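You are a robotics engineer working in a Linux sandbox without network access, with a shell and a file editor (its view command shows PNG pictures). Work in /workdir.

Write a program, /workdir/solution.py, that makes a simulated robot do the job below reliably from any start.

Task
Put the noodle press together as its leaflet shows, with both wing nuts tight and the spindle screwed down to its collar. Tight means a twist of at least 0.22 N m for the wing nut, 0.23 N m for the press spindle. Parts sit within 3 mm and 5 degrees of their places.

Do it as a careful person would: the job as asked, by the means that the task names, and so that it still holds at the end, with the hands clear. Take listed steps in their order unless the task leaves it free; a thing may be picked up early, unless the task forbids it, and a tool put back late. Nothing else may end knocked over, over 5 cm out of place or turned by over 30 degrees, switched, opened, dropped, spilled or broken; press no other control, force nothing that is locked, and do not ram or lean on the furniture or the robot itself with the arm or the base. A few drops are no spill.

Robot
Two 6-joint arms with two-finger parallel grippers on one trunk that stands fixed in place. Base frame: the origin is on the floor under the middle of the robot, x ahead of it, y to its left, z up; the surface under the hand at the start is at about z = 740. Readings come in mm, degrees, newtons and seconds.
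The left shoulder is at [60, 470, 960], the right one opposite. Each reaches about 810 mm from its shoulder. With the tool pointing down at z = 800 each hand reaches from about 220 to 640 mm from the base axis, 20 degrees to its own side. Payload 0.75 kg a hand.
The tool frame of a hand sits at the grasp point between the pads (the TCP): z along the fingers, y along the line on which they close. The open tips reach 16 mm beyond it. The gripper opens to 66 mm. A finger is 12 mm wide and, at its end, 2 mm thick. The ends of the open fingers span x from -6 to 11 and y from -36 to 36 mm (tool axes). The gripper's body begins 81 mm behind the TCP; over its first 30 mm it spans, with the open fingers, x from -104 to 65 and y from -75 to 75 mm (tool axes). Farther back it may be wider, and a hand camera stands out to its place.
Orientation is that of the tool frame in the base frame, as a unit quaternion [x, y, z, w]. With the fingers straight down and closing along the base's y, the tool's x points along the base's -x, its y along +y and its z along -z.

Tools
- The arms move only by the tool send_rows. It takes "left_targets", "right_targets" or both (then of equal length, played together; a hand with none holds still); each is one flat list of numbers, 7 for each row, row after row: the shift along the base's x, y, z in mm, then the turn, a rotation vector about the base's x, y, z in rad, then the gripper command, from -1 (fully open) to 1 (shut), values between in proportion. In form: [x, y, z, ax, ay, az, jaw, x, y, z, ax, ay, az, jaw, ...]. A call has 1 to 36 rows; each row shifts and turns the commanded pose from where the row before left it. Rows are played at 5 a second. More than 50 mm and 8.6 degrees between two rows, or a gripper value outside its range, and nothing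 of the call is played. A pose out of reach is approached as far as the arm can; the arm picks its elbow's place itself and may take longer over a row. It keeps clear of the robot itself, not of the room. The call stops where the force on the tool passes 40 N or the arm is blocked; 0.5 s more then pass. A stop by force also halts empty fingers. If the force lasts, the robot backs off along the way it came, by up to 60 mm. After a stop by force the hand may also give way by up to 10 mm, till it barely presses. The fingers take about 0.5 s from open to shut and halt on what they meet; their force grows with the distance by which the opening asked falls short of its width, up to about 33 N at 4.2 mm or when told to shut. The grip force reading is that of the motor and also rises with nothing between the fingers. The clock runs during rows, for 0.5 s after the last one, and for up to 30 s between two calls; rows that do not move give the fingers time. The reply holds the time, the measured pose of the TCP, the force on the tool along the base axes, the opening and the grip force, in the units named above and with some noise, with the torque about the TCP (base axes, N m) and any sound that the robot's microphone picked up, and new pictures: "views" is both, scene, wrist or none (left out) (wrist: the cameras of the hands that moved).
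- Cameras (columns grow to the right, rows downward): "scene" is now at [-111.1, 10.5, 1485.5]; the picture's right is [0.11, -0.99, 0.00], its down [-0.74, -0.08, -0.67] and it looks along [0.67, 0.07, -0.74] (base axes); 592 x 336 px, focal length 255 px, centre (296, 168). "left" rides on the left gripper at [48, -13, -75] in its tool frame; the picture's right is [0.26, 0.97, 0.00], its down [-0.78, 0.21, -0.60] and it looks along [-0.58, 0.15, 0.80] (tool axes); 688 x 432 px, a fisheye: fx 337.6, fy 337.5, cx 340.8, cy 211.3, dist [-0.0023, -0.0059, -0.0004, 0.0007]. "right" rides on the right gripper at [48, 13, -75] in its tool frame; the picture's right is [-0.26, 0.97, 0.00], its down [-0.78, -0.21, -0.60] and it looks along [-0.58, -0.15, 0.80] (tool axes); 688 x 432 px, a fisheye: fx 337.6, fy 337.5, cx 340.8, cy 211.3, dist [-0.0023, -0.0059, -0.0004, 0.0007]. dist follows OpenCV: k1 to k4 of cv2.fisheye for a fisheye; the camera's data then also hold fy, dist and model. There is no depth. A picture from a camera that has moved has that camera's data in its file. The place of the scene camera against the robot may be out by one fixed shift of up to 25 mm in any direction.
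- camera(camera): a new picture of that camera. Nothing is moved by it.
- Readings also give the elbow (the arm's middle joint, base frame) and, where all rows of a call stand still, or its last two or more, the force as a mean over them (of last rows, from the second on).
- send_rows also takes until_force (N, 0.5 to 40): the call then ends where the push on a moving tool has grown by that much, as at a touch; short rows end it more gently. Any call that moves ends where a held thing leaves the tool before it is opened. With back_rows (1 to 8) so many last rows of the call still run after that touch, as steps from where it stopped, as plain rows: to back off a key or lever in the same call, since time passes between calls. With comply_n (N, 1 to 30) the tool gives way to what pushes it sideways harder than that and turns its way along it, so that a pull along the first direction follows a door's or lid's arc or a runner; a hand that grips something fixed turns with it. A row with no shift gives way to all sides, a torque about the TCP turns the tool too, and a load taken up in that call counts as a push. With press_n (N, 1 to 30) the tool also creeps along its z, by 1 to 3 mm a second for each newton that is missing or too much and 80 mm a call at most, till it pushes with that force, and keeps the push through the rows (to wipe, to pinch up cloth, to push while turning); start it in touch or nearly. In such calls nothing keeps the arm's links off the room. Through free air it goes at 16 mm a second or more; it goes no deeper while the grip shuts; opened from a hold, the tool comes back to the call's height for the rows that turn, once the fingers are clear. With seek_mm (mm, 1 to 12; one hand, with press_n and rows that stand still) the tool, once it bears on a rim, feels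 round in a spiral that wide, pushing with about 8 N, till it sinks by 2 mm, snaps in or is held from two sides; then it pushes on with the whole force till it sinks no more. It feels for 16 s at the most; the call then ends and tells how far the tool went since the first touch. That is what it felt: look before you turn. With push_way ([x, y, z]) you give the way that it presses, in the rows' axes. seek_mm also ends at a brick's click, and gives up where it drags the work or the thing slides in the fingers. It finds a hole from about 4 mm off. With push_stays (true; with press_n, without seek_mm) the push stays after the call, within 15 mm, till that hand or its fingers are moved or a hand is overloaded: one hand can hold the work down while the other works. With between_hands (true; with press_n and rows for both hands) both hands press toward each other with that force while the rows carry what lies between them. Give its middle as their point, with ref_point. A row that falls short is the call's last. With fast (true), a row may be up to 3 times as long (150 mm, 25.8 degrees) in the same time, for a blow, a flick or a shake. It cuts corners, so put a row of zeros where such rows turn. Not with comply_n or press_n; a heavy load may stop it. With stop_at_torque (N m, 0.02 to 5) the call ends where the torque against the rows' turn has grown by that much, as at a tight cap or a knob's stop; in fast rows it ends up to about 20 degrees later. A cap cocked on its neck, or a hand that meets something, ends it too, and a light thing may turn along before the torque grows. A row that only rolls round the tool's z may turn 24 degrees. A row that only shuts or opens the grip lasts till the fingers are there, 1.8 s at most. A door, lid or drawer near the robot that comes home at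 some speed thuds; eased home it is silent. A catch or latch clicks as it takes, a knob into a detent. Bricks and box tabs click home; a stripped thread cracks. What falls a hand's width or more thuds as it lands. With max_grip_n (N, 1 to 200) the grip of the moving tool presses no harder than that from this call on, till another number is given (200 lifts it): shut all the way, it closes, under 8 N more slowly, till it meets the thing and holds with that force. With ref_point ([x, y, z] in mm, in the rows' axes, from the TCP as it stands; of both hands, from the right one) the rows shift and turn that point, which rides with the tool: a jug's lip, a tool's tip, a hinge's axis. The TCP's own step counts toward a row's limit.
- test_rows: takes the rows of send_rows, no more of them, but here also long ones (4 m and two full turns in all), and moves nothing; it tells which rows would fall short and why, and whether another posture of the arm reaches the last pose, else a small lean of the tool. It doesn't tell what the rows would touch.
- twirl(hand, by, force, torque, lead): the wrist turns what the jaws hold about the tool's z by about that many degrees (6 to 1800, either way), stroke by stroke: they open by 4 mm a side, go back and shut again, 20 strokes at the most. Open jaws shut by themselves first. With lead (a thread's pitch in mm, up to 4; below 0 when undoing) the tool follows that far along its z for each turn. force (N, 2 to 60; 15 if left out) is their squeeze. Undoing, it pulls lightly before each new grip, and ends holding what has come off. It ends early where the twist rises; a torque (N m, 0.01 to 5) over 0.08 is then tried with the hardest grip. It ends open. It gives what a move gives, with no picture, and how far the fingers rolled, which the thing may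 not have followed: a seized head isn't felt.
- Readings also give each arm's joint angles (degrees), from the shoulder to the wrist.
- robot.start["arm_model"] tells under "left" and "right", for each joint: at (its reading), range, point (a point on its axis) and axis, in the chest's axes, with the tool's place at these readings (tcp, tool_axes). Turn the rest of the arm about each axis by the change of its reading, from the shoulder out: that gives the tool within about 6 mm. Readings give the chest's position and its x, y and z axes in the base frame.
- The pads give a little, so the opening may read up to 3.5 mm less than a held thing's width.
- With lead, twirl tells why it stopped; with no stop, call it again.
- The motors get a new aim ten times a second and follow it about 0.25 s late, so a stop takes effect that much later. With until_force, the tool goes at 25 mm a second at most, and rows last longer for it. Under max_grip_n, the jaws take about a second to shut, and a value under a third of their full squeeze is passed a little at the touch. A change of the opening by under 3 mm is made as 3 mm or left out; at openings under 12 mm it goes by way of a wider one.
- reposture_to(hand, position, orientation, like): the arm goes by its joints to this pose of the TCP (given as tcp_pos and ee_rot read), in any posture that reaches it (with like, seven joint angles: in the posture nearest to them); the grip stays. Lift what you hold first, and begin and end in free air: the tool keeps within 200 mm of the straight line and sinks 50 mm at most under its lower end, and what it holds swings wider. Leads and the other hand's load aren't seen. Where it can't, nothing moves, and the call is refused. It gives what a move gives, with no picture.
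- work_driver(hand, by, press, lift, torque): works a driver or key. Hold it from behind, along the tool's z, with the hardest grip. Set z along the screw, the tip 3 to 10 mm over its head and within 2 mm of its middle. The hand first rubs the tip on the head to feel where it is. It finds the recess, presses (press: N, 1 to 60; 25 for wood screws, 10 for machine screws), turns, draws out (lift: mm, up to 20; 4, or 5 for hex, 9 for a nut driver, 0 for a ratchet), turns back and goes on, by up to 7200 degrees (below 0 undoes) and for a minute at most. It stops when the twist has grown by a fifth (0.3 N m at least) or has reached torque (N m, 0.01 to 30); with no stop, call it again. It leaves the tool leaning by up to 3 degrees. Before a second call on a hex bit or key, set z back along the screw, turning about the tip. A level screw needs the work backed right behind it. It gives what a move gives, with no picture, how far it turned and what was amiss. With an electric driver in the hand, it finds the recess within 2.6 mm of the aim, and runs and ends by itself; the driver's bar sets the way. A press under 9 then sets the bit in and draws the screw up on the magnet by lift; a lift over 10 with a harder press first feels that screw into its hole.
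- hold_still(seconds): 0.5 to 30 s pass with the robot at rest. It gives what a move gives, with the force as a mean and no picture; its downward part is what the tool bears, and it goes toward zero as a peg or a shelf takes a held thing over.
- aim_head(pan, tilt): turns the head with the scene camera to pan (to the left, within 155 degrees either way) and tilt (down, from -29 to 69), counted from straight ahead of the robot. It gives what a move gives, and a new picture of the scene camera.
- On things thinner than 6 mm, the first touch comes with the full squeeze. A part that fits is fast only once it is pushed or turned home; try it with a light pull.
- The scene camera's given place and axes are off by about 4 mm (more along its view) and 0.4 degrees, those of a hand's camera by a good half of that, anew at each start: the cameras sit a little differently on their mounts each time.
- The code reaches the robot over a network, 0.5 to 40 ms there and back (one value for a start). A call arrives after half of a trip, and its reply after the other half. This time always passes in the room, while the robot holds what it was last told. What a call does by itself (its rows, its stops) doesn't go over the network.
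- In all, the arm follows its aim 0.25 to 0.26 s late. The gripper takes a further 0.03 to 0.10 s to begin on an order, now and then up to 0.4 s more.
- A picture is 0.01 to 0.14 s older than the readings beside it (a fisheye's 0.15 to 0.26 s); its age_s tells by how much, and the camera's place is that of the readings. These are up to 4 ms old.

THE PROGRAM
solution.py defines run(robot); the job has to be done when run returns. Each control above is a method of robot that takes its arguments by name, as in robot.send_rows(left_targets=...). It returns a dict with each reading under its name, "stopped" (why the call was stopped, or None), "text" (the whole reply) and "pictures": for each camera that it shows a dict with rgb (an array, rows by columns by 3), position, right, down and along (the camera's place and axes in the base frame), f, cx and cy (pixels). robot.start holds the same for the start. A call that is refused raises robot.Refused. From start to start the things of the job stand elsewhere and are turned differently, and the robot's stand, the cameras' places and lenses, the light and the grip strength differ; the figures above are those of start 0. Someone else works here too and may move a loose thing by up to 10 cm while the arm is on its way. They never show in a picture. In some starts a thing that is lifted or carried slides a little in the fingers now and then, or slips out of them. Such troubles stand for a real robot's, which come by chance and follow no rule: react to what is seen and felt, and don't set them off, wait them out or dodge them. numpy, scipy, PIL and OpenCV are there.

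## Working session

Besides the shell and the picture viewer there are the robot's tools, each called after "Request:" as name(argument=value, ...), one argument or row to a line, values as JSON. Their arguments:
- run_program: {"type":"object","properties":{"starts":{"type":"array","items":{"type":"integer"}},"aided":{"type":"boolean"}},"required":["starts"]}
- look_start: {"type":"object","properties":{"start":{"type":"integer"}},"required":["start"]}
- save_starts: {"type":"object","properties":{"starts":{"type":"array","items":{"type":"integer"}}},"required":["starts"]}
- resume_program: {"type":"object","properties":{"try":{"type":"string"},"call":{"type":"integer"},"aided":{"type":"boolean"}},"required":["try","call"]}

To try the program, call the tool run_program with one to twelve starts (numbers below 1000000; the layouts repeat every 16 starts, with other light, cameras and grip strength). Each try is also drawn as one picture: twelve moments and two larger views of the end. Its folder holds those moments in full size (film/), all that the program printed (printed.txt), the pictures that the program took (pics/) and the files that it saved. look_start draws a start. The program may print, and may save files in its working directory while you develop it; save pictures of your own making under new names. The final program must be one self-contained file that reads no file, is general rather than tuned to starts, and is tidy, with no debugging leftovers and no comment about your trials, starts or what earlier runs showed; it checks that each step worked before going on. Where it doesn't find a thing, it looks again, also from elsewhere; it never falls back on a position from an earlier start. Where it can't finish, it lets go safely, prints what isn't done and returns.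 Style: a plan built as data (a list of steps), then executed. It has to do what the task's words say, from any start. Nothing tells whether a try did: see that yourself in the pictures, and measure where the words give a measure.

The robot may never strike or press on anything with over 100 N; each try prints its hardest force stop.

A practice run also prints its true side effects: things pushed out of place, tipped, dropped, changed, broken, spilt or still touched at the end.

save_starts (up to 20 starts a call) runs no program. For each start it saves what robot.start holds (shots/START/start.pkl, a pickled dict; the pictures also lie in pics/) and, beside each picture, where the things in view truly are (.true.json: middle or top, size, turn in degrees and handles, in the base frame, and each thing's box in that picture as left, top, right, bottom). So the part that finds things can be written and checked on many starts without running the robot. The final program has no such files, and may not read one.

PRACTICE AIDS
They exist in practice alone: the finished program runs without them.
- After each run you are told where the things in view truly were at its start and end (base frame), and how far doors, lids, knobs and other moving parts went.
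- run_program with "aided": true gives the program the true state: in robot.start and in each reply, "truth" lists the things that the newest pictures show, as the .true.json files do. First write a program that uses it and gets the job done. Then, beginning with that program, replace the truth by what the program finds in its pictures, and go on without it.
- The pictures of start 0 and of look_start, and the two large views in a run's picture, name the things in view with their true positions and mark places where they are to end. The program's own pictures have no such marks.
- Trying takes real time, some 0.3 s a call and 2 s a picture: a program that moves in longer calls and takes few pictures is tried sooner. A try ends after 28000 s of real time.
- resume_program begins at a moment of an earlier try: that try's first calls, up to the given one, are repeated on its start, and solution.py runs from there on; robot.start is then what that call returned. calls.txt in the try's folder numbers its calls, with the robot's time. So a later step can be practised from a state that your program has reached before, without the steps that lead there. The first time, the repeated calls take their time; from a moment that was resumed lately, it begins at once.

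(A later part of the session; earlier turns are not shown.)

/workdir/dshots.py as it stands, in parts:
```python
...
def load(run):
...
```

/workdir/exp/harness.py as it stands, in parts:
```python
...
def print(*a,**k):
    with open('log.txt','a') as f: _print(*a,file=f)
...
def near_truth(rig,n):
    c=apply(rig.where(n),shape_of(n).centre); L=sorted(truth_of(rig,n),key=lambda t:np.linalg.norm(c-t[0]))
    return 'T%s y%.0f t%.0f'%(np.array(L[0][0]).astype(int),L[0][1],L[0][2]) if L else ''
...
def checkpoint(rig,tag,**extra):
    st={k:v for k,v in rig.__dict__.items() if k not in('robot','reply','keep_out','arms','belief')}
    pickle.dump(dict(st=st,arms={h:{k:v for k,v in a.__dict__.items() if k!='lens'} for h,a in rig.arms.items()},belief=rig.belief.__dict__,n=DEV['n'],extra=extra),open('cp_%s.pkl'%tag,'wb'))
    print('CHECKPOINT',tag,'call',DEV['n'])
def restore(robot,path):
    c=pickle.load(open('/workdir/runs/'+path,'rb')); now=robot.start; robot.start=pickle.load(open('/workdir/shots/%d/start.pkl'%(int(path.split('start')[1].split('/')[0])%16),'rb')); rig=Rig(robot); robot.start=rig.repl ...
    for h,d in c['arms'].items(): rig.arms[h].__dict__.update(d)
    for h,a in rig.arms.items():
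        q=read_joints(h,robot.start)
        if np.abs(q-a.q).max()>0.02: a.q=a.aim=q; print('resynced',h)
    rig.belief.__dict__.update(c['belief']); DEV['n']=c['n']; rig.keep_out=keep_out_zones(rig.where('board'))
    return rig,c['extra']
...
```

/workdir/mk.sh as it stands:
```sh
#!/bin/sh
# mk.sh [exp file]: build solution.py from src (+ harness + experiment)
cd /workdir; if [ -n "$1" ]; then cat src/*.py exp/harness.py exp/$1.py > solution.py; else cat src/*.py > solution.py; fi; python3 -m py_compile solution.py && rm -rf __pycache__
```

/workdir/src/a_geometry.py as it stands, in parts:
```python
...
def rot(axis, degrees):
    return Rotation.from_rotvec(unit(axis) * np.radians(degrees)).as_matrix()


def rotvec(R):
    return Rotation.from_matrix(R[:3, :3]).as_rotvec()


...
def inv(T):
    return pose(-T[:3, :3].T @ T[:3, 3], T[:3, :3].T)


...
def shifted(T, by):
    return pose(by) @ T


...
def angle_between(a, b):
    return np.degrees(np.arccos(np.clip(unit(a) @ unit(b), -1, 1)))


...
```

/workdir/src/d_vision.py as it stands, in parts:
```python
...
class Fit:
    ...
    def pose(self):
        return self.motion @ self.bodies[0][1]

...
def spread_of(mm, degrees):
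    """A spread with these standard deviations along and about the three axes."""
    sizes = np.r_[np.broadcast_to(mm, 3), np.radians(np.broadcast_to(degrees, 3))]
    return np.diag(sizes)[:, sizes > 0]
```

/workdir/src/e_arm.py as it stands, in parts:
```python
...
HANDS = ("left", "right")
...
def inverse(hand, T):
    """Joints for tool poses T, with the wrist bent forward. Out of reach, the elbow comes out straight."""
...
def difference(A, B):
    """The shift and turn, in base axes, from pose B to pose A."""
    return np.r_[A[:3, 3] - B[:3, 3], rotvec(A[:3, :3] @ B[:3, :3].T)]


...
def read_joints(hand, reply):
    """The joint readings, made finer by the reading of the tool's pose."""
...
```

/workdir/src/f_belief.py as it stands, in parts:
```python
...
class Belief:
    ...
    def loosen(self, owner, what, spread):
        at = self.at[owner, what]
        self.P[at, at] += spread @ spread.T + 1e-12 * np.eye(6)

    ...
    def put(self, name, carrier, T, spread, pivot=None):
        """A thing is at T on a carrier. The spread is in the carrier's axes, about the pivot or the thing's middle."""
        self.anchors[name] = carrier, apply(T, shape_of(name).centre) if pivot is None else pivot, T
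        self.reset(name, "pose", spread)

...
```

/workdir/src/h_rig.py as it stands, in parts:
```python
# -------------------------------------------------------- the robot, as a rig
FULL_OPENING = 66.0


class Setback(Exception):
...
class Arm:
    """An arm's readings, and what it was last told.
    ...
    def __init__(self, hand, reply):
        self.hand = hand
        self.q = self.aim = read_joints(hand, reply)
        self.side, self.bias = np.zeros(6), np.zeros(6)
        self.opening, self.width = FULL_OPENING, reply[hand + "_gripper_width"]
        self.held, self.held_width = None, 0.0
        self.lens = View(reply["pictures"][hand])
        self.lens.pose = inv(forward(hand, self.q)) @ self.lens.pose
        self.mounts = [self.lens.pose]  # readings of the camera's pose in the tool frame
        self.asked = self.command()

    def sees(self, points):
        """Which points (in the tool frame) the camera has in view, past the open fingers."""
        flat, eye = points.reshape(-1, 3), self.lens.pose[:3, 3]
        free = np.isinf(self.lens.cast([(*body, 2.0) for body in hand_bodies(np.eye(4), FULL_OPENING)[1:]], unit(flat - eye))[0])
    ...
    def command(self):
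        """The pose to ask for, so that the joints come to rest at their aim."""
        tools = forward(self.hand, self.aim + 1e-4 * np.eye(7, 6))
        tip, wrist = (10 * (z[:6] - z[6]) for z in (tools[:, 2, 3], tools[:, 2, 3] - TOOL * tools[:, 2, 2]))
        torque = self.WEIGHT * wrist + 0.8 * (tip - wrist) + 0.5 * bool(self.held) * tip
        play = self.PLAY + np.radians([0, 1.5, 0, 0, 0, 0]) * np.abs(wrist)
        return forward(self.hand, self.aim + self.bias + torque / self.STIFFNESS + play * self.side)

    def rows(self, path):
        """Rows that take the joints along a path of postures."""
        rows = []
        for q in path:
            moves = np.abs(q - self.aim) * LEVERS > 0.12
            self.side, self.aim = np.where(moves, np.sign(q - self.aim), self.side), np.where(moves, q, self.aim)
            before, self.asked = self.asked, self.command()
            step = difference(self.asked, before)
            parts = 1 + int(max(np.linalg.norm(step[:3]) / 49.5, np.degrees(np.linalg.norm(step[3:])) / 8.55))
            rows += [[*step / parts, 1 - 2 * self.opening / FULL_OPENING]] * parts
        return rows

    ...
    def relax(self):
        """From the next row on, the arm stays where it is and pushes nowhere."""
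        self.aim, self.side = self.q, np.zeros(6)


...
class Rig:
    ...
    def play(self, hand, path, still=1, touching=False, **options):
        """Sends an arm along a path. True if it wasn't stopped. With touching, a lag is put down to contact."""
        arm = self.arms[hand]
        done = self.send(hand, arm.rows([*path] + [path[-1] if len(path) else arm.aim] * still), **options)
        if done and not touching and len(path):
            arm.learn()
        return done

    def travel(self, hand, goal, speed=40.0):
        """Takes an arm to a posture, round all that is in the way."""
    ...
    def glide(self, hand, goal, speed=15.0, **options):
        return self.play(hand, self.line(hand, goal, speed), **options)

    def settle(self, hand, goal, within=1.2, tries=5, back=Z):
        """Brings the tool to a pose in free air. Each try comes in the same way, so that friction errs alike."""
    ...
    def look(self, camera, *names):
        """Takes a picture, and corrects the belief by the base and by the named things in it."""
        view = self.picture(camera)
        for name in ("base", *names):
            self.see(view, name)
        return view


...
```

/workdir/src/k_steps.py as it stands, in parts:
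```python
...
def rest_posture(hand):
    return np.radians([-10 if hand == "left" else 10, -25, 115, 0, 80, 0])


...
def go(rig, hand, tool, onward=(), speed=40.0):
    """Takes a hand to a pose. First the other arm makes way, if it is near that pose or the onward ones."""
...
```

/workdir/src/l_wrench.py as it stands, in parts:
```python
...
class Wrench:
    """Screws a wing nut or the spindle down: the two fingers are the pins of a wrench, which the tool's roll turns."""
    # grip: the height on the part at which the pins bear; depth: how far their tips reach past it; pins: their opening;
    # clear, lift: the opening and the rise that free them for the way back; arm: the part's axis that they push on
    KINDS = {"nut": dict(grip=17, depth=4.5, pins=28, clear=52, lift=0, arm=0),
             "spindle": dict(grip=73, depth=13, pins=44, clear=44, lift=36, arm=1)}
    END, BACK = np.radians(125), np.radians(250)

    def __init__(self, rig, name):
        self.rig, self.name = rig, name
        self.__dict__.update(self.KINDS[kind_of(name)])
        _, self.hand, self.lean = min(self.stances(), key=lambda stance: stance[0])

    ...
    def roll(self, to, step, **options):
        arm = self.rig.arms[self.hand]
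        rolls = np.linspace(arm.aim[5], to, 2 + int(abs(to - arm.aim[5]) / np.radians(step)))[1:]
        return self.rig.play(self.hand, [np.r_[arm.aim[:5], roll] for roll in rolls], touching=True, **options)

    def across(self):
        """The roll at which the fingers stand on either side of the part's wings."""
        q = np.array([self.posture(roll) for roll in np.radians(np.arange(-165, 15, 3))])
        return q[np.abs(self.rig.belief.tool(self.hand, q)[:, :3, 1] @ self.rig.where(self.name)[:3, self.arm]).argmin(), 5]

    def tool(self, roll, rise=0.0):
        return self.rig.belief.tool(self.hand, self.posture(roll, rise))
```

```bash
cd /workdir && cat > t6.py <<'E'
exec(open('/workdir/dshots.py').read())
import sys
np.set_printoptions(precision=2,suppress=True,linewidth=200)
def rd(r,h): return pose(r[h+'_tcp_pos'],Rotation.from_quat(r[h+'_ee_rot']).as_matrix())
L=pickle.load(open('runs/028_start9/log.pkl','rb'))[:160]+pickle.load(open('runs/030_start9/log.pkl','rb'))+pickle.load(open('runs/031_start9/log.pkl','rb'))
S=pickle.load(open('shots/9/start.pkl','rb')); h,a,b=sys.argv[1],int(sys.argv[2]),int(sys.argv[3])
C=pose(rd(S,h)[:3,3]+(0.7,0.4,8.7),np.diag([-1.,1,-1])); A=Arm(h,S).asked; print('initial',difference(A,C)*[1,1,1,57.3,57.3,57.3])
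for n,nm,ar,r in L:
    if h+'_targets' not in ar: continue
    for row in np.array(ar[h+'_targets']).reshape(-1,7):
        C=pose(C[:3,3]+row[:3],Rotation.from_rotvec(np.round(row[3:6],4)).as_matrix()@C[:3,:3]); A=pose(A[:3,3]+row[:3],Rotation.from_rotvec(row[3:6]).as_matrix()@A[:3,:3])
    if a<=n<=b: q=read_joints(h,r); print(n,len(ar[h+'_targets'])//7,'cmd',np.degrees(inverse(h,C)),'lag',np.degrees(inverse(h,C)-q),'tcp',np.array(r[h+'_tcp_pos']),'asked-true',np.degrees(rotvec(inv(C)@A)))
E
python3 t6.py right 261 282
```

```text
initial [ 0.21  0.72  3.3   0.34 -0.4   0.16]
262 33 cmd [  41.24   32.76   50.18   -1.74   92.25 -153.25] lag [-0.43 -0.71 -0.51 -0.03 -0.27 -0.06] tcp [ 456.2 -125.4 1008.7] asked-true [-0.26 -0.35 -0.15]
263 1 cmd [  41.24   32.76   50.18   -1.72   92.25 -153.25] lag [-0.43 -0.7  -0.51 -0.02 -0.27 -0.06] tcp [ 456.2 -125.4 1008.7] asked-true [-0.26 -0.35 -0.15]
264 10 cmd [  41.18   31.38   54.96   -2.45   89.03 -152.25] lag [-0.37 -1.52 -0.84  0.22  0.49  0.45] tcp [ 457.2 -130.3  987.2] asked-true [-0.26 -0.36 -0.15]
265 10 cmd [  41.25   32.12   54.     -2.2    89.71 -152.54] lag [-0.45 -1.96 -0.07  0.39 -0.09  0.72] tcp [ 457.6 -127.8  985.4] asked-true [-0.25 -0.36 -0.15]
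266 4 cmd [  41.15   31.73   55.22   -1.99   88.56 -152.34] lag [-0.5  -1.87 -0.29  0.54  0.03  0.46] tcp [ 457.2 -128.5  982.1] asked-true [-0.25 -0.36 -0.15]
267 2 cmd [  41.15   31.73   55.23   -1.99   88.55 -152.35] lag [-0.34 -1.84 -0.38  0.11 -0.18  0.44] tcp [ 456.4 -129.2  981.9] asked-true [-0.25 -0.36 -0.15]
268 35 cmd [ 40.99  32.14  54.5   -1.58  89.3  125.36] lag [-0.41 -1.25 -0.49 -0.36 -0.52  0.53] tcp [ 453.5 -128.6  986.6] asked-true [-0.26 -0.38 -0.23]
269 1 cmd [ 40.99  32.14  54.5   -1.58  89.3  125.36] lag [-0.34 -1.24 -0.46 -0.27 -0.09  0.55] tcp [ 455.4 -128.2  986.9] asked-true [-0.26 -0.38 -0.23]
270 32 cmd [  41.25   31.72   55.26   -2.25   88.52 -125.19] lag [-0.08 -1.66 -0.42  0.14 -0.09 -0.2 ] tcp [ 458.1 -130.9  983.4] asked-true [-0.26 -0.42 -0.2 ]
271 2 cmd [  41.25   31.72   55.26   -2.25   88.52 -125.19] lag [-0.09 -1.65 -0.43  0.31 -0.1   0.08] tcp [ 458.3 -131.3  983.4] asked-true [-0.26 -0.42 -0.2 ]
272 32 cmd [ 41.    32.13  54.52  -1.59  89.28 125.37] lag [-0.57 -1.26 -0.36 -0.36 -0.5   0.56] tcp [ 453.  -127.2  987.2] asked-true [-0.25 -0.38 -0.23]
273 1 cmd [ 41.    32.13  54.52  -1.59  89.28 125.37] lag [-0.24 -1.24 -0.37 -0.25 -0.04  0.47] tcp [ 456.4 -128.7  987.4] asked-true [-0.25 -0.38 -0.23]
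274 32 cmd [  41.25   31.73   55.24   -2.26   88.54 -125.19] lag [ 0.05 -1.65 -0.19  0.11 -0.09 -0.12] tcp [ 459.2 -131.3  984.6] asked-true [-0.24 -0.42 -0.2 ]
275 2 cmd [  41.25   31.73   55.24   -2.26   88.54 -125.19] lag [ 0.04 -1.65 -0.19  0.11 -0.09  0.02] tcp [ 459.2 -131.3  984.6] asked-true [-0.24 -0.42 -0.2 ]
276 32 cmd [ 41.    32.12  54.54  -1.6   89.26 125.37] lag [ 0.24 -1.26 -0.34 -0.08 -0.05  0.54] tcp [ 459.7 -132.5  987.4] asked-true [-0.23 -0.37 -0.23]
277 1 cmd [ 41.    32.12  54.54  -1.6   89.26 125.37] lag [ 0.23 -1.26 -0.34 -0.04  0.06  0.56] tcp [ 460.  -132.2  987.4] asked-true [-0.23 -0.37 -0.23]
278 32 cmd [  41.26   31.74   55.22   -2.27   88.57 -125.18] lag [ 0.12 -1.65 -0.28  0.12 -0.47  0.01] tcp [ 458.6 -132.8  984.2] asked-true [-0.23 -0.42 -0.2 ]
279 2 cmd [  41.26   31.74   55.22   -2.27   88.57 -125.18] lag [ 0.24 -1.66 -0.2   0.18 -0.45  0.08] tcp [ 459.6 -133.6  984.4] asked-true [-0.23 -0.42 -0.2 ]
280 32 cmd [ 41.01  32.11  54.56  -1.61  89.24 125.37] lag [ 0.12 -1.29 -0.33  0.1   0.23  0.65] tcp [ 460.2 -131.4  987.2] asked-true [-0.22 -0.37 -0.23]
281 1 cmd [ 41.01  32.11  54.56  -1.61  89.24 125.37] lag [ 0.12 -1.29 -0.44 -0.12 -0.28  0.43] tcp [ 458.  -132.2  986.5] asked-true [-0.22 -0.37 -0.23]
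282 32 cmd [  41.26   31.75   55.2    -2.27   88.59 -125.18] lag [ 0.15 -1.64 -0.29  0.02 -0.3  -0.02] tcp [ 458.9 -132.4  984.1] asked-true [-0.21 -0.42 -0.2 ]
```

```bash
cd /workdir
python3 - <<'E'
p='/workdir/src/h_rig.py'; s=open(p).read()
s=s.replace('''            before, self.asked = self.asked, self.command()
            step = difference(self.asked, before)
            parts = 1 + int(max(np.linalg.norm(step[:3]) / 49.5, np.degrees(np.linalg.norm(step[3:])) / 8.55))
            rows += [[*step / parts, 1 - 2 * self.opening / FULL_OPENING]] * parts
''','''            step = difference(self.command(), self.asked)
            parts = 1 + int(max(np.linalg.norm(step[:3]) / 49.5, np.degrees(np.linalg.norm(step[3:])) / 8.55))
            step = np.r_[np.round(step[:3] / parts, 1), np.round(step[3:] / parts, 4)]  # no finer than the robot counts
            self.asked = pose(self.asked[:3, 3] + parts * step[:3], Rotation.from_rotvec(parts * step[3:]).as_matrix() @ self.asked[:3, :3])
            rows += [[*step, 1 - 2 * self.opening / FULL_OPENING]] * parts
''')
s=s.replace('''        self.asked = self.command()

''','''        self.asked = self.command()
        if np.linalg.norm(rotvec(self.asked[:3, :3] @ STRAIGHT_DOWN)) < 0.02:  # the rest of the lean is sag, too
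            self.asked[:3, :3] = STRAIGHT_DOWN

''',1)
s=s.replace("FULL_OPENING = 66.0\n","FULL_OPENING = 66.0\nSTRAIGHT_DOWN = rot(Y, 180)\n")
open(p,'w').write(s)
E
cat > t7.py <<'E'
exec(open('/workdir/dshots.py').read())
def rd(r,h): return pose(r[h+'_tcp_pos'],Rotation.from_quat(r[h+'_ee_rot']).as_matrix())
L=pickle.load(open('runs/028_start9/log.pkl','rb'))[:160]+pickle.load(open('runs/030_start9/log.pkl','rb'))
S=pickle.load(open('shots/9/start.pkl','rb')); out={}
for h in HANDS:
    C=np.diag([-1.,1,-1])
    for n,nm,ar,r in L:
        for row in np.array(ar.get(h+'_targets',[])).reshape(-1,7): C=Rotation.from_rotvec(np.round(row[3:6],4)).as_matrix()@C
    out[h]=C
pickle.dump(out,open('runs/030_start9/true_rot.pkl','wb'))
E
python3 t7.py
python3 - <<'E'
p='/workdir/src/l_wrench.py'; s=open(p).read()
s=s.replace("grip=17, depth=4.5, pins=28, clear=52","grip=16, depth=6, pins=28, clear=58")
open(p,'w').write(s)
E
cat > exp/e23.py <<'E'
def state(W):
    rig,h=W.rig,W.hand; arm=rig.arms[h]
    tq=np.array(rig.reply[h+'_wrist_torque'])@rig.tool(h)[:3,2]
    return 'roll %.1f lag %s tq %.2f w%.0f tool %s F%s %s'%(np.degrees(arm.q[5]),np.degrees(arm.aim-arm.q).round(1),tq,arm.width,(rig.tool(h)[:3,3]-W.tool(arm.q[5])[:3,3]).round(1),np.round(rig.reply[h+'_contact_force']),near_truth(rig,W.name))
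def main(robot):
    rig,ex=restore(robot,'030_start9/cp_sp_free.pkl')
    for h,R in pickle.load(open('/workdir/runs/030_start9/true_rot.pkl','rb')).items(): rig.arms[h].asked[:3,:3]=R
    rig.belief.put('spindle','base',pose((0,0,163),rot(Z,134)),spread_of((0.5,0.5,1),(1,1,4)))
    for name,fast,most in (('nut right',8,0.9),('nut left',8,2.5)):
        W=Wrench(rig,name); h=W.hand; arm=rig.arms[h]; print(name,h,'tilt',angle_between(W.lean[:,2],-Z))
        r0=W.across(); arm.opening=W.clear; go(rig,h,W.tool(r0,W.lift+25),[W.tool(r,0) for r in np.linspace(-2.2,2.2,7)]); rig.look(h,name)
        r0=W.across(); rig.settle(h,W.tool(r0,W.lift+3),1.5,3); rig.glide(h,W.tool(r0),3); arm.relax(); print(state(W))
        for k in range(14):
            arm.opening=W.pins; rig.play(h,[],still=2)
            if k<fast: ok=W.roll(W.END,8.4,stop_at_torque=0.2)
            else: ok=W.roll(W.END,3,stop_at_torque=0.12)
            print(k,ok,state(W))
            if not ok: break
            arm.opening=W.clear; rig.play(h,[],still=1)
            W.roll(W.END-W.BACK,8.4); 
            rig.belief.anchors[name]=(*rig.belief.anchors[name][:2],shifted(rig.belief.anchors[name][2],-0.62*Z)); print('     back',state(W))
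            if abs((rig.tool(h)-W.tool(arm.q[5]))[2,3])>2:
                arm.aim=arm.q; rig.glide(h,W.tool(arm.q[5]),3); arm.relax(); print('     fixed',state(W))
        checkpoint(rig,'seated_'+name.replace(' ','_'))
        for k in range(0 if ok else 30):
            W.roll(arm.aim[5]+np.radians(1),1.5); print('  ',state(W))
            if -np.array(rig.reply[h+'_wrist_torque'])@rig.tool(h)[:3,2]>most: break
        W.roll(arm.q[5]-np.radians(15),4); arm.opening=W.clear; rig.play(h,[],still=1); rig.glide(h,shifted(rig.tool(h),50*Z),10); print('off',state(W))
        rig.belief.loosen(name,'pose',spread_of((0,0,1.5),(0,0,40))); rig.look(h,name)
        checkpoint(rig,'tight_'+name.replace(' ','_'))
        for k in range(6):
            q=rest_posture(h)+np.radians([[10,-10,20,0,5,-20][k],[10,20,0,15,25,5][k],[-10,-20,0,-20,-30,-5][k],[0,30,-30,20,-20,0][k],0,[0,100,-100,140,-140,50][k]]); rig.travel(h,q)
E
./mk.sh e23
```

```text
(no output)
```

Request:
resume_program(
  try="030_start9",
  call=261,
  aided=true,
)

```text
start 9: the program ran to its end; ended at 1467 s after 230 calls; force stops 0; side effects: none; picture: runs/032_start9/film.png
truly, at the start (base frame, mm): cradle plate middle [342.0, 190.0, 759.0], turned -90.0 degrees; noodle die middle [572.0, -161.0, 764.0], turned -166.0 degrees; press barrel middle [572.0, 195.0, 789.0], turned -90.0 degrees; piston middle [495.0, 200.0, 781.0], turned 9.0 degrees; spacer sleeve middle [527.0, -257.0, 807.0], turned -90.0 degrees; spacer sleeve middle [527.0, -307.0, 807.0], turned -90.0 degrees; cross bar middle [432.0, 190.0, 760.0], turned -90.0 degrees; wing nut middle [298.0, 60.0, 761.0], turned -7.0 degrees; wing nut middle [363.0, -236.0, 761.0], turned 85.0 degrees; press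 spindle middle [527.0, -365.0, 803.0], turned 0.0 degrees; press base middle [457.0, -60.0, 857.0], turned -90.0 degrees; noodle press board middle [457.0, -60.0, 746.0], turned -90.0 degrees; drying stand middle [527.0, -315.0, 775.0], turned -90.0 degrees
truly, at the end (base frame, mm): cradle plate middle [458.0, -61.0, 834.0], turned -90.0 degrees; noodle die middle [572.0, -161.0, 764.0], turned -166.0 degrees; press barrel middle [572.0, 195.0, 789.0], turned -90.0 degrees; piston middle [495.0, 200.0, 781.0], turned 9.0 degrees; spacer sleeve middle [458.0, 10.0, 886.0], turned -28.0 degrees; spacer sleeve middle [457.0, -130.0, 886.0], turned 74.0 degrees; cross bar middle [457.0, -59.0, 939.0], turned -90.0 degrees; wing nut middle [457.0, 10.0, 958.0], turned -26.0 degrees; wing nut middle [457.0, -130.0, 958.0], turned 164.0 degrees; press spindle middle [457.0, -59.0, 956.0], turned 35.0 degrees; drying stand middle [527.0, -315.0, 775.0], turned -90.0 degrees; staff t-shirt middle [624.0, 473.0, 784.0], its own corners (two of the hem, then the upper outer ends) [[530.0, 464.0, 744.0], [634.0, 492.0, 742.0], [543.0, 343.0, 752.0], [554.0, 532.0, 741.0]], the middle of its top edge [735.0, 440.0, 745.0], 12% lying open
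real time 998 s, calls 491
```

```bash
cd /workdir && cat runs/032_start9/log.txt | cut -c1-170
```

```text
nut right right tilt 3.99999999999995
 #263 look right | base 0.58/38 z0.8 | nut right 0.38/73 z0.7 mid [ 456.8 -130.2  964.9] T[ 457 -130  965] y-163 t0
    settle 2.5|20 1.6|6 1.0|-1
roll -153.1 lag [0. 0. 0. 0. 0. 0.] tq 0.05 w58 tool [ 0.1 -1.1  0.1] F[10.  8.  2.] T[ 457 -130  965] y-163 t0
0 True roll 125.0 lag [-0.  -0.  -0.  -0.5 -0.3 -0. ] tq -0.11 w29 tool [-1.9 -0.6 -0.4] F[-1. -1. -1.] T[ 457 -130  965] y-28 t0
     back roll -125.0 lag [ 0.  -0.  -0.  -0.2 -0.1 -0. ] tq 0.10 w58 tool [-0.7 -1.   0.2] F[-2. -1. -2.] T[ 457 -130  965] y-28 t0
1 True roll 124.9 lag [ 0.2  0.2 -0.2 -0.2  0.2  0.1] tq -0.11 w28 tool [ 0.5 -2.   1.5] F[5. 6. 4.] T[ 457 -130  964] y151 t0
     back roll -125.1 lag [ 0.2  0.2  0.1 -0.   0.1  0.1] tq 0.06 w58 tool [ 1.7 -1.9  4. ] F[ 1.  0. -0.] T[ 457 -130  964] y151 t0
     fixed roll -125.2 lag [0. 0. 0. 0. 0. 0.] tq 0.05 w58 tool [-1.   0.3 -3.1] F[-3. -2.  1.] T[ 457 -130  964] y151 t0
2 True roll 125.1 lag [ 0.2  0.  -0.1  0.1  0.2 -0.1] tq -0.10 w29 tool [ 0.9 -1.3 -3.3] F[5. 3. 1.] T[ 457 -130  963] y-31 t0
     back roll -124.8 lag [ 0.2  0.  -0.1  0.4 -0.  -0.2] tq 0.06 w58 tool [ 0.7 -2.3 -2.8] F[-1. -0. -1.] T[ 457 -130  963] y-31 t0
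     fixed roll -125.2 lag [0. 0. 0. 0. 0. 0.] tq -0.04 w58 tool [ 1.5 -0.   3.1] F[10.  8.  2.] T[ 457 -130  963] y-31 t0
3 True roll 125.3 lag [ 0.2  0.1 -0.4 -0.   0.2 -0.3] tq -0.14 w28 tool [ 2.  -2.1  1.6] F[4. 4. 1.] T[ 457 -130  963] y148 t0
     back roll -124.8 lag [ 0.2  0.1 -0.1 -0.  -0.4 -0.2] tq 0.06 w58 tool [ 1.4 -2.6  3.9] F[-4. -4. -4.] T[ 457 -130  963] y148 t0
     fixed roll -124.9 lag [0. 0. 0. 0. 0. 0.] tq -0.00 w58 tool [-1.  -0.6 -2.5] F[-1.  0.  2.] T[ 457 -130  963] y148 t0
4 True roll 125.3 lag [ 0.2 -0.  -0.  -0.1  0.1 -0.3] tq -0.11 w28 tool [ 0.5 -1.7 -2.8] F[ 4.  2. -0.] T[ 457 -130  962] y-29 t0
     back roll -124.3 lag [ 0.2 -0.   0.2  0.  -0.3 -0.7] tq 0.06 w58 tool [ 0.4 -2.4 -0.9] F[-2. -2. -2.] T[ 457 -130  962] y-29 t0
5 True roll 125.7 lag [ 0.3  0.3 -0.1 -0.1  0.1 -0.7] tq -0.08 w28 tool [ 0.4 -2.3  0.3] F[-3. -3. -0.] T[ 457 -130  962] y151 t0
     back roll -124.5 lag [ 0.2  0.3  0.2  0.  -0.1 -0.5] tq 0.11 w58 tool [ 0.4 -1.9  2.6] F[-2. -2. -0.] T[ 457 -130  962] y151 t0
     fixed roll -124.5 lag [0. 0. 0. 0. 0. 0.] tq 0.04 w58 tool [ 0.3 -0.7  0.3] F[-0. -0.  1.] T[ 457 -130  962] y151 t0
6 True roll 125.6 lag [ 0.2  0.1  0.  -0.1  0.1 -0.6] tq -0.11 w28 tool [ 1.8 -1.6  1.6] F[5. 2. 1.] T[ 457 -130  961] y-32 t0
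     back roll -124.5 lag [ 0.1  0.2  0.2 -0.   0.  -0.5] tq 0.10 w58 tool [ 1.7 -0.9  3.7] F[1. 1. 0.] T[ 457 -130  961] y-32 t0
     fixed roll -124.2 lag [0. 0. 0. 0. 0. 0.] tq -0.00 w58 tool [ 0.8  0.6 -0.5] F[ 0. -0.  2.] T[ 457 -130  961] y-32 t0
7 True roll 125.1 lag [ 0.3 -0.   0.2  0.1 -0.6 -0.1] tq -0.14 w28 tool [ 2.  -2.8  0.3] F[ 0. -2.  0.] T[ 457 -130  960] y152 t0
     back roll -124.7 lag [ 0.1  0.   0.6  0.1 -0.4 -0.3] tq 0.10 w58 tool [ 2.2 -0.2  3.3] F[3. 2. 1.] T[ 457 -130  960] y152 t0
     fixed roll -124.7 lag [0. 0. 0. 0. 0. 0.] tq -0.00 w58 tool [-2.2 -0.3 -1.8] F[-5. -5. -1.] T[ 457 -130  960] y152 t0
8 True roll 125.6 lag [ 0.4  0.1 -0.  -0.1  0.3 -0.6] tq -0.09 w28 tool [ 0.5 -1.9 -1.2] F[ 3.  2. -1.] T[ 457 -130  960] y-30 t0
     back roll -124.3 lag [ 0.3  0.2  0.3 -0.1 -0.  -0.7] tq 0.07 w58 tool [ 0.3 -1.7  2.1] F[-1. -1. -1.] T[ 457 -130  960] y-30 t0
     fixed roll -124.1 lag [0. 0. 0. 0. 0. 0.] tq -0.08 w58 tool [0.9 0.3 4.5] F[5. 4. 0.] T[ 457 -130  960] y-30 t0
9 True roll 125.8 lag [ 0.3 -0.  -0.4  0.2  0.2 -0.8] tq -0.08 w28 tool [ 2.6 -3.   2.2] F[2. 3. 0.] T[ 457 -130  959] y151 t0
     back roll -124.8 lag [ 0.2 -0.   0.7 -0.  -0.6 -0.2] tq 0.07 w58 tool [ 2.5 -1.2  8.6] F[-3. -3. -0.] T[ 457 -130  959] y151 t0
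     fixed roll -124.7 lag [0. 0. 0. 0. 0. 0.] tq -0.03 w58 tool [ 1.8  0.5 -1.4] F[2. 1. 2.] T[ 457 -130  959] y151 t0
10 True roll 125.6 lag [ 0.2  0.3 -1.2  0.   0.8 -0.6] tq -0.09 w28 tool [ 1.6 -1.7 -4.6] F[ 5.  4. -0.] T[ 457 -130  958] y-33 t0
     back roll -124.4 lag [ 0.2  0.3 -0.  -0.3  0.1 -0.6] tq 0.05 w58 tool [2.3 0.2 2.1] F[6. 5. 2.] T[ 457 -130  958] y-33 t0
     fixed roll -124.4 lag [0. 0. 0. 0. 0. 0.] tq 0.06 w58 tool [-0.7 -0.9  0.9] F[8. 7. 1.] T[ 457 -130  958] y-33 t0
 #329 send_rows STOPPED stopped in row 18 (right hand): the torque grew by the amount asked; the commanded pose is now the measured one []
11 False roll 94.5 lag [0. 0. 0. 0. 0. 0.] tq 0.01 w29 tool [-1.8 -1.3 -2.7] F[4. 4. 3.] T[ 457 -130  958] y-176 t0
CHECKPOINT seated_nut_right call 329
   roll 94.8 lag [0.  0.  0.  0.  0.  0.6] tq -0.26 w29 tool [-1.7 -1.3 -2.7] F[3. 2. 3.] T[ 457 -130  958] y-177 t0
   roll 95.7 lag [ 0.   0.  -0.   0.  -0.   0.8] tq -0.40 w29 tool [-1.8 -1.4 -2.7] F[0. 0. 0.] T[ 457 -130  958] y-177 t0
   roll 96.9 lag [-0.  -0.  -0.   0.  -0.   0.6] tq -0.42 w29 tool [-1.9 -1.4 -2.8] F[-0. -2.  0.] T[ 457 -130  958] y-178 t0
   roll 97.9 lag [-0.  -0.  -0.   0.1 -0.   0.6] tq -0.40 w29 tool [-1.8 -1.3 -2.8] F[3. 1. 1.] T[ 457 -130  958] y-179 t0
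   roll 98.5 lag [-0.   0.  -0.   0.1 -0.   1. ] tq -0.45 w29 tool [-1.9 -1.4 -2.8] F[-5. -4. -2.] T[ 457 -130  958] y-180 t0
   roll 99.6 lag [-0.   0.  -0.   0.1 -0.   0.9] tq -0.42 w29 tool [-1.9 -1.4 -2.8] F[-5. -4. -4.] T[ 457 -130  958] y179 t0
   roll 100.6 lag [-0.  -0.  -0.   0.1 -0.   0.9] tq -0.45 w29 tool [-1.9 -1.3 -2.8] F[-4. -4. -2.] T[ 457 -130  958] y178 t0
   roll 101.6 lag [-0.   0.  -0.  -0.  -0.   0.9] tq -0.48 w29 tool [-2.1 -1.3 -2.7] F[-5. -4. -2.] T[ 457 -130  958] y177 t0
   roll 102.5 lag [-0.  0. -0. -0. -0.  1.] tq -0.51 w29 tool [-2.  -1.2 -2.7] F[-5. -4. -2.] T[ 457 -130  958] y176 t0
   roll 103.5 lag [-0.  0. -0.  0. -0.  1.] tq -0.47 w29 tool [-2.1 -1.2 -2.7] F[-5. -4. -3.] T[ 457 -130  958] y175 t0
   roll 104.4 lag [-0.   0.  -0.   0.  -0.   1.1] tq -0.49 w29 tool [-2.1 -1.2 -2.7] F[-4. -5. -4.] T[ 457 -130  958] y175 t0
   roll 105.5 lag [-0.  0. -0.  0. -0.  1.] tq -0.57 w29 tool [-2.1 -1.2 -2.7] F[-3. -4. -2.] T[ 457 -130  958] y173 t0
   roll 106.4 lag [-0.   0.  -0.  -0.  -0.   1.1] tq -0.52 w29 tool [-2.2 -1.1 -2.7] F[-5. -4. -2.] T[ 457 -130  958] y173 t0
   roll 107.3 lag [-0.   0.  -0.   0.  -0.   1.1] tq -0.59 w29 tool [-2.2 -1.1 -2.7] F[-4. -4. -1.] T[ 457 -130  958] y172 t0
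   roll 108.3 lag [-0.1  0.  -0.   0.1 -0.   1.2] tq -0.58 w29 tool [-2.3 -1.  -2.7] F[-4. -5. -2.] T[ 457 -130  958] y171 t0
   roll 109.5 lag [-0.1  0.  -0.   0.1 -0.   1. ] tq -0.61 w29 tool [-2.3 -0.9 -2.7] F[-4. -5. -4.] T[ 457 -130  958] y170 t0
   roll 110.1 lag [-0.1  0.  -0.   0.1 -0.   1.4] tq -0.64 w29 tool [-2.3 -0.8 -2.7] F[ 1. -1. -0.] T[ 457 -130  958] y169 t0
   roll 111.1 lag [-0.1  0.  -0.   0.1 -0.   1.4] tq -0.64 w30 tool [-2.4 -0.8 -2.7] F[-0. -2.  0.] T[ 457 -130  958] y168 t0
   roll 112.1 lag [-0.1  0.  -0.   0.1 -0.   1.4] tq -0.65 w30 tool [-2.5 -0.7 -2.7] F[ 0. -0.  1.] T[ 457 -130  958] y167 t0
   roll 113.0 lag [-0.1  0.  -0.   0.1 -0.   1.5] tq -0.65 w30 tool [-2.4 -0.7 -2.7] F[-0. -0.  1.] T[ 457 -130  958] y166 t0
   roll 113.9 lag [-0.1  0.  -0.   0.  -0.   1.6] tq -0.73 w30 tool [-2.5 -0.6 -2.7] F[-1. -1.  1.] T[ 457 -130  958] y166 t0
   roll 114.8 lag [-0.1  0.  -0.   0.  -0.   1.7] tq -0.67 w30 tool [-2.6 -0.6 -2.7] F[-4. -5. -0.] T[ 457 -130  958] y165 t0
   roll 116.0 lag [-0.1  0.   0.  -0.  -0.1  1.5] tq -0.74 w30 tool [-2.9 -0.6 -2.6] F[-1. -2. -1.] T[ 457 -130  958] y164 t0
   roll 118.3 lag [-0.1 -0.   0.  -0.6 -0.1  0.2] tq -0.16 w29 tool [-4.2  1.1 -2.6] F[3. 3. 2.] T[ 457 -130  958] y164 t0
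   roll 119.2 lag [-0.2 -0.   0.  -0.4 -0.1  0.3] tq -0.15 w30 tool [-4.3  1.1 -2.6] F[2. 4. 1.] T[ 457 -130  958] y164 t0
   roll 119.9 lag [-0.2  0.   0.  -0.5 -0.   0.6] tq -0.19 w30 tool [-4.3  1.5 -2.6] F[2. 2. 1.] T[ 457 -130  958] y164 t0
   roll 121.2 lag [-0.3  0.  -0.  -0.4 -0.   0.3] tq -0.18 w30 tool [-4.5  1.6 -2.6] F[-3. -2. -0.] T[ 457 -130  958] y164 t0
   roll 121.9 lag [-0.3  0.   0.  -0.5  0.   0.6] tq -0.18 w30 tool [-4.6  2.1 -2.5] F[1. 3. 2.] T[ 457 -130  958] y164 t0
   roll 123.4 lag [-0.4 -0.   0.  -0.4  0.   0.1] tq -0.16 w30 tool [-4.8  2.3 -2.6] F[-2. -1.  1.] T[ 457 -130  958] y164 t0
   roll 124.0 lag [-0.4 -0.  -0.  -0.5  0.2  0.4] tq -0.14 w29 tool [-5.1  3.1 -2.8] F[4. 4. 3.] T[ 457 -130  958] y164 t0
off roll 108.4 lag [0. 0. 0. 0. 0. 0.] tq 0.04 w58 tool [-5.3 -0.6 43.3] F[ -9. -10.  -4.] T[ 457 -130  958] y164 t0
 #363 look right | base 0.65/63 z0.6 | nut right 0.28/41 z1.2 mid [ 456.8 -130.1  956.8] T[ 457 -130  958] y164 t0
CHECKPOINT tight_nut_right call 363
nut left left tilt 17.999999999999986
 #375 look left | base 0.43/25 z0.8 NO | nut left 0.27/53 z1.4 mid [456.8  10.4 964.9] T[457  10 965] y10 t0
    settle 3.1|26 2.9|-2 0.2|1
roll -50.7 lag [0. 0. 0. 0. 0. 0.] tq -0.08 w58 tool [-0.6 -0.7  1.1] F[  9. -11.   2.] T[457  10 965] y10 t0
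0 True roll 124.9 lag [ 0.1  0.   0.3  0.5 -0.8  0.1] tq -0.13 w28 tool [-3.8 -0.8  2.1] F[-8.  9. -3.] T[457  10 965] y-120 t0
     back roll -125.2 lag [ 0.1 -0.   0.8 -0.  -0.8  0.2] tq 0.06 w58 tool [-1.5 -0.4  5.1] F[-8.  9. -3.] T[457  10 965] y-120 t0
     fixed roll -125.5 lag [0. 0. 0. 0. 0. 0.] tq 0.07 w58 tool [ 0.   0.8 -7.7] F[-2.  2. -1.] T[457  10 965] y-120 t0
1 True roll 125.3 lag [ 0.2  0.4  0.5  0.5 -0.6 -0.3] tq -0.15 w28 tool [-3.5 -1.5 -1.4] F[-6.  5. -1.] T[457  10 964] y57 t0
     back roll -124.7 lag [ 0.2  0.4  0.9 -0.1 -0.4 -0.3] tq 0.13 w58 tool [-0.4 -1.1  1.8] F[ 1. -1.  2.] T[457  10 964] y57 t0
2 True roll 125.2 lag [ 0.3  0.5  0.7  0.5 -0.7 -0.2] tq -0.15 w28 tool [-3.7 -1.9  1.5] F[-7.  8. -2.] T[457  10 964] y-123 t0
     back roll -124.8 lag [ 0.2  0.5  0.8 -0.1 -0.4 -0.2] tq 0.09 w58 tool [-0.8 -0.8  2.6] F[-2.  2. -1.] T[457  10 964] y-123 t0
     fixed roll -124.8 lag [0. 0. 0. 0. 0. 0.] tq 0.07 w58 tool [-0.8 -1.1  5.2] F[ 1. -2. -2.] T[457  10 964] y-123 t0
3 True roll 125.6 lag [ 0.7  0.8 -1.1  1.1  0.6 -0.6] tq -0.14 w28 tool [-10.   -7.2   7.2] F[-12.   8.  -4.] T[457  10 963] y89 t0
     back roll -124.9 lag [-0.   0.7 -0.2  0.   0.5 -0.1] tq 0.09 w58 tool [-0.3 -1.8 12.9] F[-5.  4. -1.] T[457  10 963] y78 t0
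     fixed roll -124.9 lag [0. 0. 0. 0. 0. 0.] tq 0.02 w58 tool [ 1.4  1.3 -1.5] F[ 1. -1.  2.] T[457  10 963] y78 t0
4 True roll 125.3 lag [ 0.5  0.6  0.7  0.9 -1.1 -0.3] tq -0.17 w28 tool [-6.2 -3.   7.5] F[-5.  2.  3.] T[457  10 962] y-114 t0
     back roll -124.9 lag [ 0.2  0.4  0.5 -0.1 -0.5 -0.1] tq 0.07 w58 tool [-0.2  0.2  6.4] F[-7.  8. -3.] T[457  10 962] y-115 t0
     fixed roll -125.1 lag [0. 0. 0. 0. 0. 0.] tq -0.01 w58 tool [ 1.  -1.2  1.5] F[-5.  4. -1.] T[457  10 962] y-115 t0
5 True roll 125.7 lag [ 0.3  0.5 -0.9  0.5  0.1 -0.7] tq -0.14 w28 tool [-4.2 -2.1  0.4] F[-4.  4. -2.] T[457  10 962] y58 t0
     back roll -124.4 lag [ 0.2  0.4 -0.6  0.2  0.5 -0.6] tq 0.08 w58 tool [-1.4 -3.1  3.8] F[ 5. -7.  2.] T[457  10 962] y58 t0
     fixed roll -124.4 lag [0. 0. 0. 0. 0. 0.] tq -0.05 w58 tool [-2.8  0.4 -5.8] F[-7.  9. -2.] T[457  10 962] y58 t0
6 True roll 125.3 lag [-0.2  0.4  0.1  0.5 -0.  -0.3] tq -0.13 w26 tool [-2.5  0.5 -1.2] F[-3.  2. -2.] T[457  10 961] y-126 t0
     back roll -124.8 lag [-0.2  0.4 -0.   0.3  0.3 -0.2] tq 0.07 w58 tool [-1.2  0.8 -0.9] F[ 1. -0. -0.] T[457  10 961] y-126 t0
7 True roll 125.3 lag [ 0.2  1.2 -0.1  1.  -0.1 -0.3] tq -0.27 w28 tool [-7.8 -2.3  6.8] F[-4.  4.  6.] T[457  10 961] y77 t0
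     back roll -125.0 lag [ 0.   0.8  0.7 -0.1 -0.5  0. ] tq 0.09 w58 tool [-2.6  0.3  8.1] F[-4.  5. -1.] T[457  10 961] y77 t0
     fixed roll -125.0 lag [0. 0. 0. 0. 0. 0.] tq 0.01 w58 tool [ 1.8 -1.1  5.7] F[ 1. -1.  2.] T[457  10 961] y77 t0
8 True roll 125.6 lag [ 0.5  0.9 -0.8  0.7  0.4 -0.6] tq -0.13 w28 tool [-5.1 -5.3 10.3] F[-6.  3. -2.] T[457  10 960] y-88 t0
     back roll -124.7 lag [-0.   0.7 -0.2 -0.1 -0.4 -0.3] tq 0.10 w58 tool [ 1.1  1.  11.6] F[-8.  9. -3.] T[457  10 960] y-99 t0
     fixed roll -124.7 lag [0. 0. 0. 0. 0. 0.] tq -0.03 w58 tool [-0.4  3.3 -3.5] F[-5.  6. -1.] T[457  10 960] y-99 t0
9 True roll 125.8 lag [ 0.2  0.7  0.3  1.1 -0.  -0.8] tq -0.17 w28 tool [-4.4 -0.9  5.5] F[-0. -1.  2.] T[457  10 959] y61 t0
     back roll -124.4 lag [ 0.2  0.4  1.   0.  -0.4 -0.6] tq 0.07 w58 tool [-1.   0.7  7.3] F[-4.  6. -2.] T[457  10 959] y61 t0
     fixed roll -124.4 lag [0. 0. 0. 0. 0. 0.] tq -0.05 w58 tool [-0.  -2.2  2.4] F[ 0. -1.  3.] T[457  10 959] y61 t0
10 True roll 125.8 lag [ 0.   0.4 -0.3  0.8 -0.2 -0.8] tq -0.16 w27 tool [-3.5 -2.8  4.1] F[-5.  5. -3.] T[457  10 959] y-130 t0
     back roll -124.6 lag [ 0.   0.4  0.5 -0.  -0.7 -0.4] tq 0.09 w58 tool [-1.1 -1.6  9.4] F[-7.  7. -3.] T[457  10 959] y-130 t0
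     fixed roll -124.6 lag [0. 0. 0. 0. 0. 0.] tq -0.02 w58 tool [-0.3  0.  -1. ] F[ 2. -2.  3.] T[457  10 959] y-130 t0
11 True roll 125.7 lag [ 0.1  0.7 -0.9  0.7  0.3 -0.7] tq -0.10 w28 tool [-4.4 -1.2  1.4] F[-8.  6. -4.] T[457  10 958] y59 t0
     back roll -124.5 lag [ 0.1  0.7 -0.1  0.1  0.  -0.5] tq 0.14 w58 tool [-1.5 -0.4  6.5] F[-5.  5. -1.] T[457  10 958] y59 t0
     fixed roll -124.6 lag [0. 0. 0. 0. 0. 0.] tq 0.03 w58 tool [ 0.8 -0.8  2.1] F[-6.  4. -1.] T[457  10 958] y59 t0
 #447 send_rows STOPPED stopped in row 17 (left hand): the torque grew by the amount asked; the commanded pose is now the measured one []
12 False roll 8.9 lag [0. 0. 0. 0. 0. 0.] tq 0.03 w26 tool [ 0.5 -2.5  3.1] F[-8.  9. -4.] T[457  10 958] y-5 t0
CHECKPOINT seated_nut_left call 447
   roll 9.7 lag [ 0.  -0.   0.1  0.   0.2  0.2] tq -0.12 w29 tool [ 1.  -3.4  3.7] F[ 2. -3.  2.] T[457  10 958] y-5 t0
   roll 10.4 lag [ 0.  -0.   0.1 -0.3  0.2  0.5] tq -0.09 w29 tool [ 1.8 -2.7  3.8] F[ 2. -2.  1.] T[457  10 958] y-5 t0
   roll 11.9 lag [-0.1 -0.   0.1 -0.1  0.4 -0. ] tq -0.08 w29 tool [ 2.1 -3.2  3.7] F[ 4. -3.  2.] T[457  10 958] y-5 t0
   roll 12.5 lag [-0.  -0.   0.2 -0.1 -0.   0.4] tq -0.09 w29 tool [ 1.1 -2.7  4.1] F[-8.  8. -3.] T[457  10 958] y-5 t0
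   roll 13.7 lag [-0.  -0.   0.1  0.   0.3  0.2] tq -0.30 w30 tool [ 1.7 -3.3  3.9] F[ 4. -5.  5.] T[457  10 958] y-6 t0
   roll 14.2 lag [-0.  -0.   0.1 -0.   0.2  0.7] tq -0.37 w29 tool [ 1.6 -3.1  4. ] F[-1.  1.  1.] T[457  10 958] y-6 t0
   roll 14.8 lag [-0.  -0.   0.1 -0.   0.2  1.1] tq -0.39 w29 tool [ 1.6 -3.   4. ] F[-2.  0.  2.] T[457  10 958] y-6 t0
   roll 15.9 lag [-0.  -0.   0.2 -0.   0.2  1. ] tq -0.37 w29 tool [ 1.6 -3.2  4. ] F[ 4. -6.  5.] T[457  10 958] y-8 t0
   roll 17.1 lag [-0.  -0.   0.2  0.   0.2  0.8] tq -0.43 w29 tool [ 1.6 -3.2  4. ] F[ 4. -5.  4.] T[457  10 958] y-9 t0
   roll 18.2 lag [-0.  -0.   0.1  0.   0.3  0.7] tq -0.51 w29 tool [ 1.5 -3.4  4. ] F[-1. -1.  3.] T[457  10 958] y-10 t0
   roll 18.8 lag [-0.  -0.   0.2  0.   0.2  1.1] tq -0.48 w29 tool [ 1.4 -3.3  4. ] F[ 0. -2.  4.] T[457  10 958] y-10 t0
   roll 19.9 lag [-0.   0.   0.1  0.   0.2  1. ] tq -0.46 w29 tool [ 1.3 -3.2  4. ] F[-6.  5. -2.] T[457  10 958] y-11 t0
   roll 21.0 lag [-0.   0.   0.1  0.1  0.2  0.9] tq -0.51 w29 tool [ 1.2 -3.3  4.1] F[-6.  5. -2.] T[457  10 958] y-12 t0
   roll 22.0 lag [-0.  -0.1  0.2  0.1  0.2  0.9] tq -0.49 w29 tool [ 1.3 -3.4  4.1] F[ 1. -1.  3.] T[457  10 958] y-13 t0
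   roll 23.0 lag [-0.  -0.   0.2  0.1  0.2  0.9] tq -0.51 w29 tool [ 1.2 -3.5  4.1] F[ 2. -2.  4.] T[457  10 958] y-14 t0
   roll 23.9 lag [-0.  -0.   0.2  0.1  0.2  1. ] tq -0.54 w29 tool [ 1.2 -3.6  4.1] F[ 1. -2.  3.] T[457  10 958] y-15 t0
   roll 24.8 lag [-0.   0.1 -0.2  0.1  0.6  1.1] tq -0.56 w29 tool [ 1.3 -3.6  4.1] F[ 6. -8.  7.] T[457  10 958] y-15 t0
   roll 25.7 lag [-0.   0.1 -0.2  0.1  0.5  1.2] tq -0.59 w29 tool [ 1.1 -3.6  4.1] F[ 0. -2.  5.] T[457  10 958] y-16 t0
   roll 26.7 lag [-0.   0.1 -0.2  0.1  0.5  1.2] tq -0.61 w29 tool [ 0.9 -3.6  4.1] F[-1. -2.  4.] T[457  10 958] y-17 t0
   roll 27.6 lag [ 0.   0.1 -0.2  0.1  0.5  1.3] tq -0.65 w30 tool [ 1.  -3.6  4.1] F[-1. -1.  4.] T[457  10 958] y-18 t0
   roll 28.5 lag [-0.   0.2 -0.3  0.1  0.7  1.4] tq -0.66 w30 tool [ 1.  -3.7  4.2] F[ 1. -2.  6.] T[457  10 958] y-19 t0
   roll 29.9 lag [-0.   0.   0.1  0.1  0.3  1. ] tq -0.62 w30 tool [ 1.  -3.6  4.2] F[ 2. -4.  2.] T[457  10 958] y-20 t0
   roll 30.8 lag [-0.   0.1 -0.1  0.1  0.4  1.1] tq -0.69 w30 tool [ 1.1 -3.6  4.3] F[-0. -2.  5.] T[457  10 958] y-20 t0
   roll 31.5 lag [-0.   0.1 -0.1  0.1  0.4  1.4] tq -0.68 w30 tool [ 1.  -3.6  4.3] F[-0. -1.  4.] T[457  10 958] y-21 t0
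   roll 32.4 lag [-0.   0.2 -0.2  0.1  0.6  1.5] tq -0.68 w30 tool [ 1.2 -3.8  4.3] F[ 3. -6.  6.] T[457  10 958] y-22 t0
   roll 33.5 lag [ 0.   0.2 -0.2  0.   0.6  1.4] tq -0.70 w30 tool [ 1.1 -3.9  4.3] F[-1. -2.  2.] T[457  10 958] y-22 t0
   roll 34.4 lag [ 0.   0.2 -0.2  0.   0.6  1.5] tq -0.75 w30 tool [ 1.1 -3.9  4.4] F[ 2. -3.  6.] T[457  10 958] y-23 t0
   roll 35.4 lag [ 0.1  0.1 -0.1 -0.1  0.5  1.5] tq -0.71 w31 tool [ 0.9 -3.9  4.4] F[ 0. -3.  1.] T[457  10 958] y-24 t0
   roll 36.2 lag [ 0.1  0.1 -0.1 -0.1  0.5  1.7] tq -0.75 w31 tool [ 0.9 -4.   4.4] F[ 3. -4.  4.] T[457  10 958] y-25 t0
   roll 37.4 lag [ 0.1  0.3 -0.4 -0.1  0.9  1.5] tq -0.79 w31 tool [ 1.  -4.1  4.5] F[ 5. -8.  8.] T[457  10 958] y-26 t0
off roll 21.5 lag [0. 0. 0. 0. 0. 0.] tq 0.06 w58 tool [ 1.  -3.7 51.3] F[-8.  9. -5.] T[457  10 958] y-26 t0
 #481 look left | base 0.35/27 z0.4 | nut left 0.55/85 z0.9 mid [456.9  10.4 956.9] T[457  10 958] y-26 t0
CHECKPOINT tight_nut_left call 481
real time 998 s, calls 491
```

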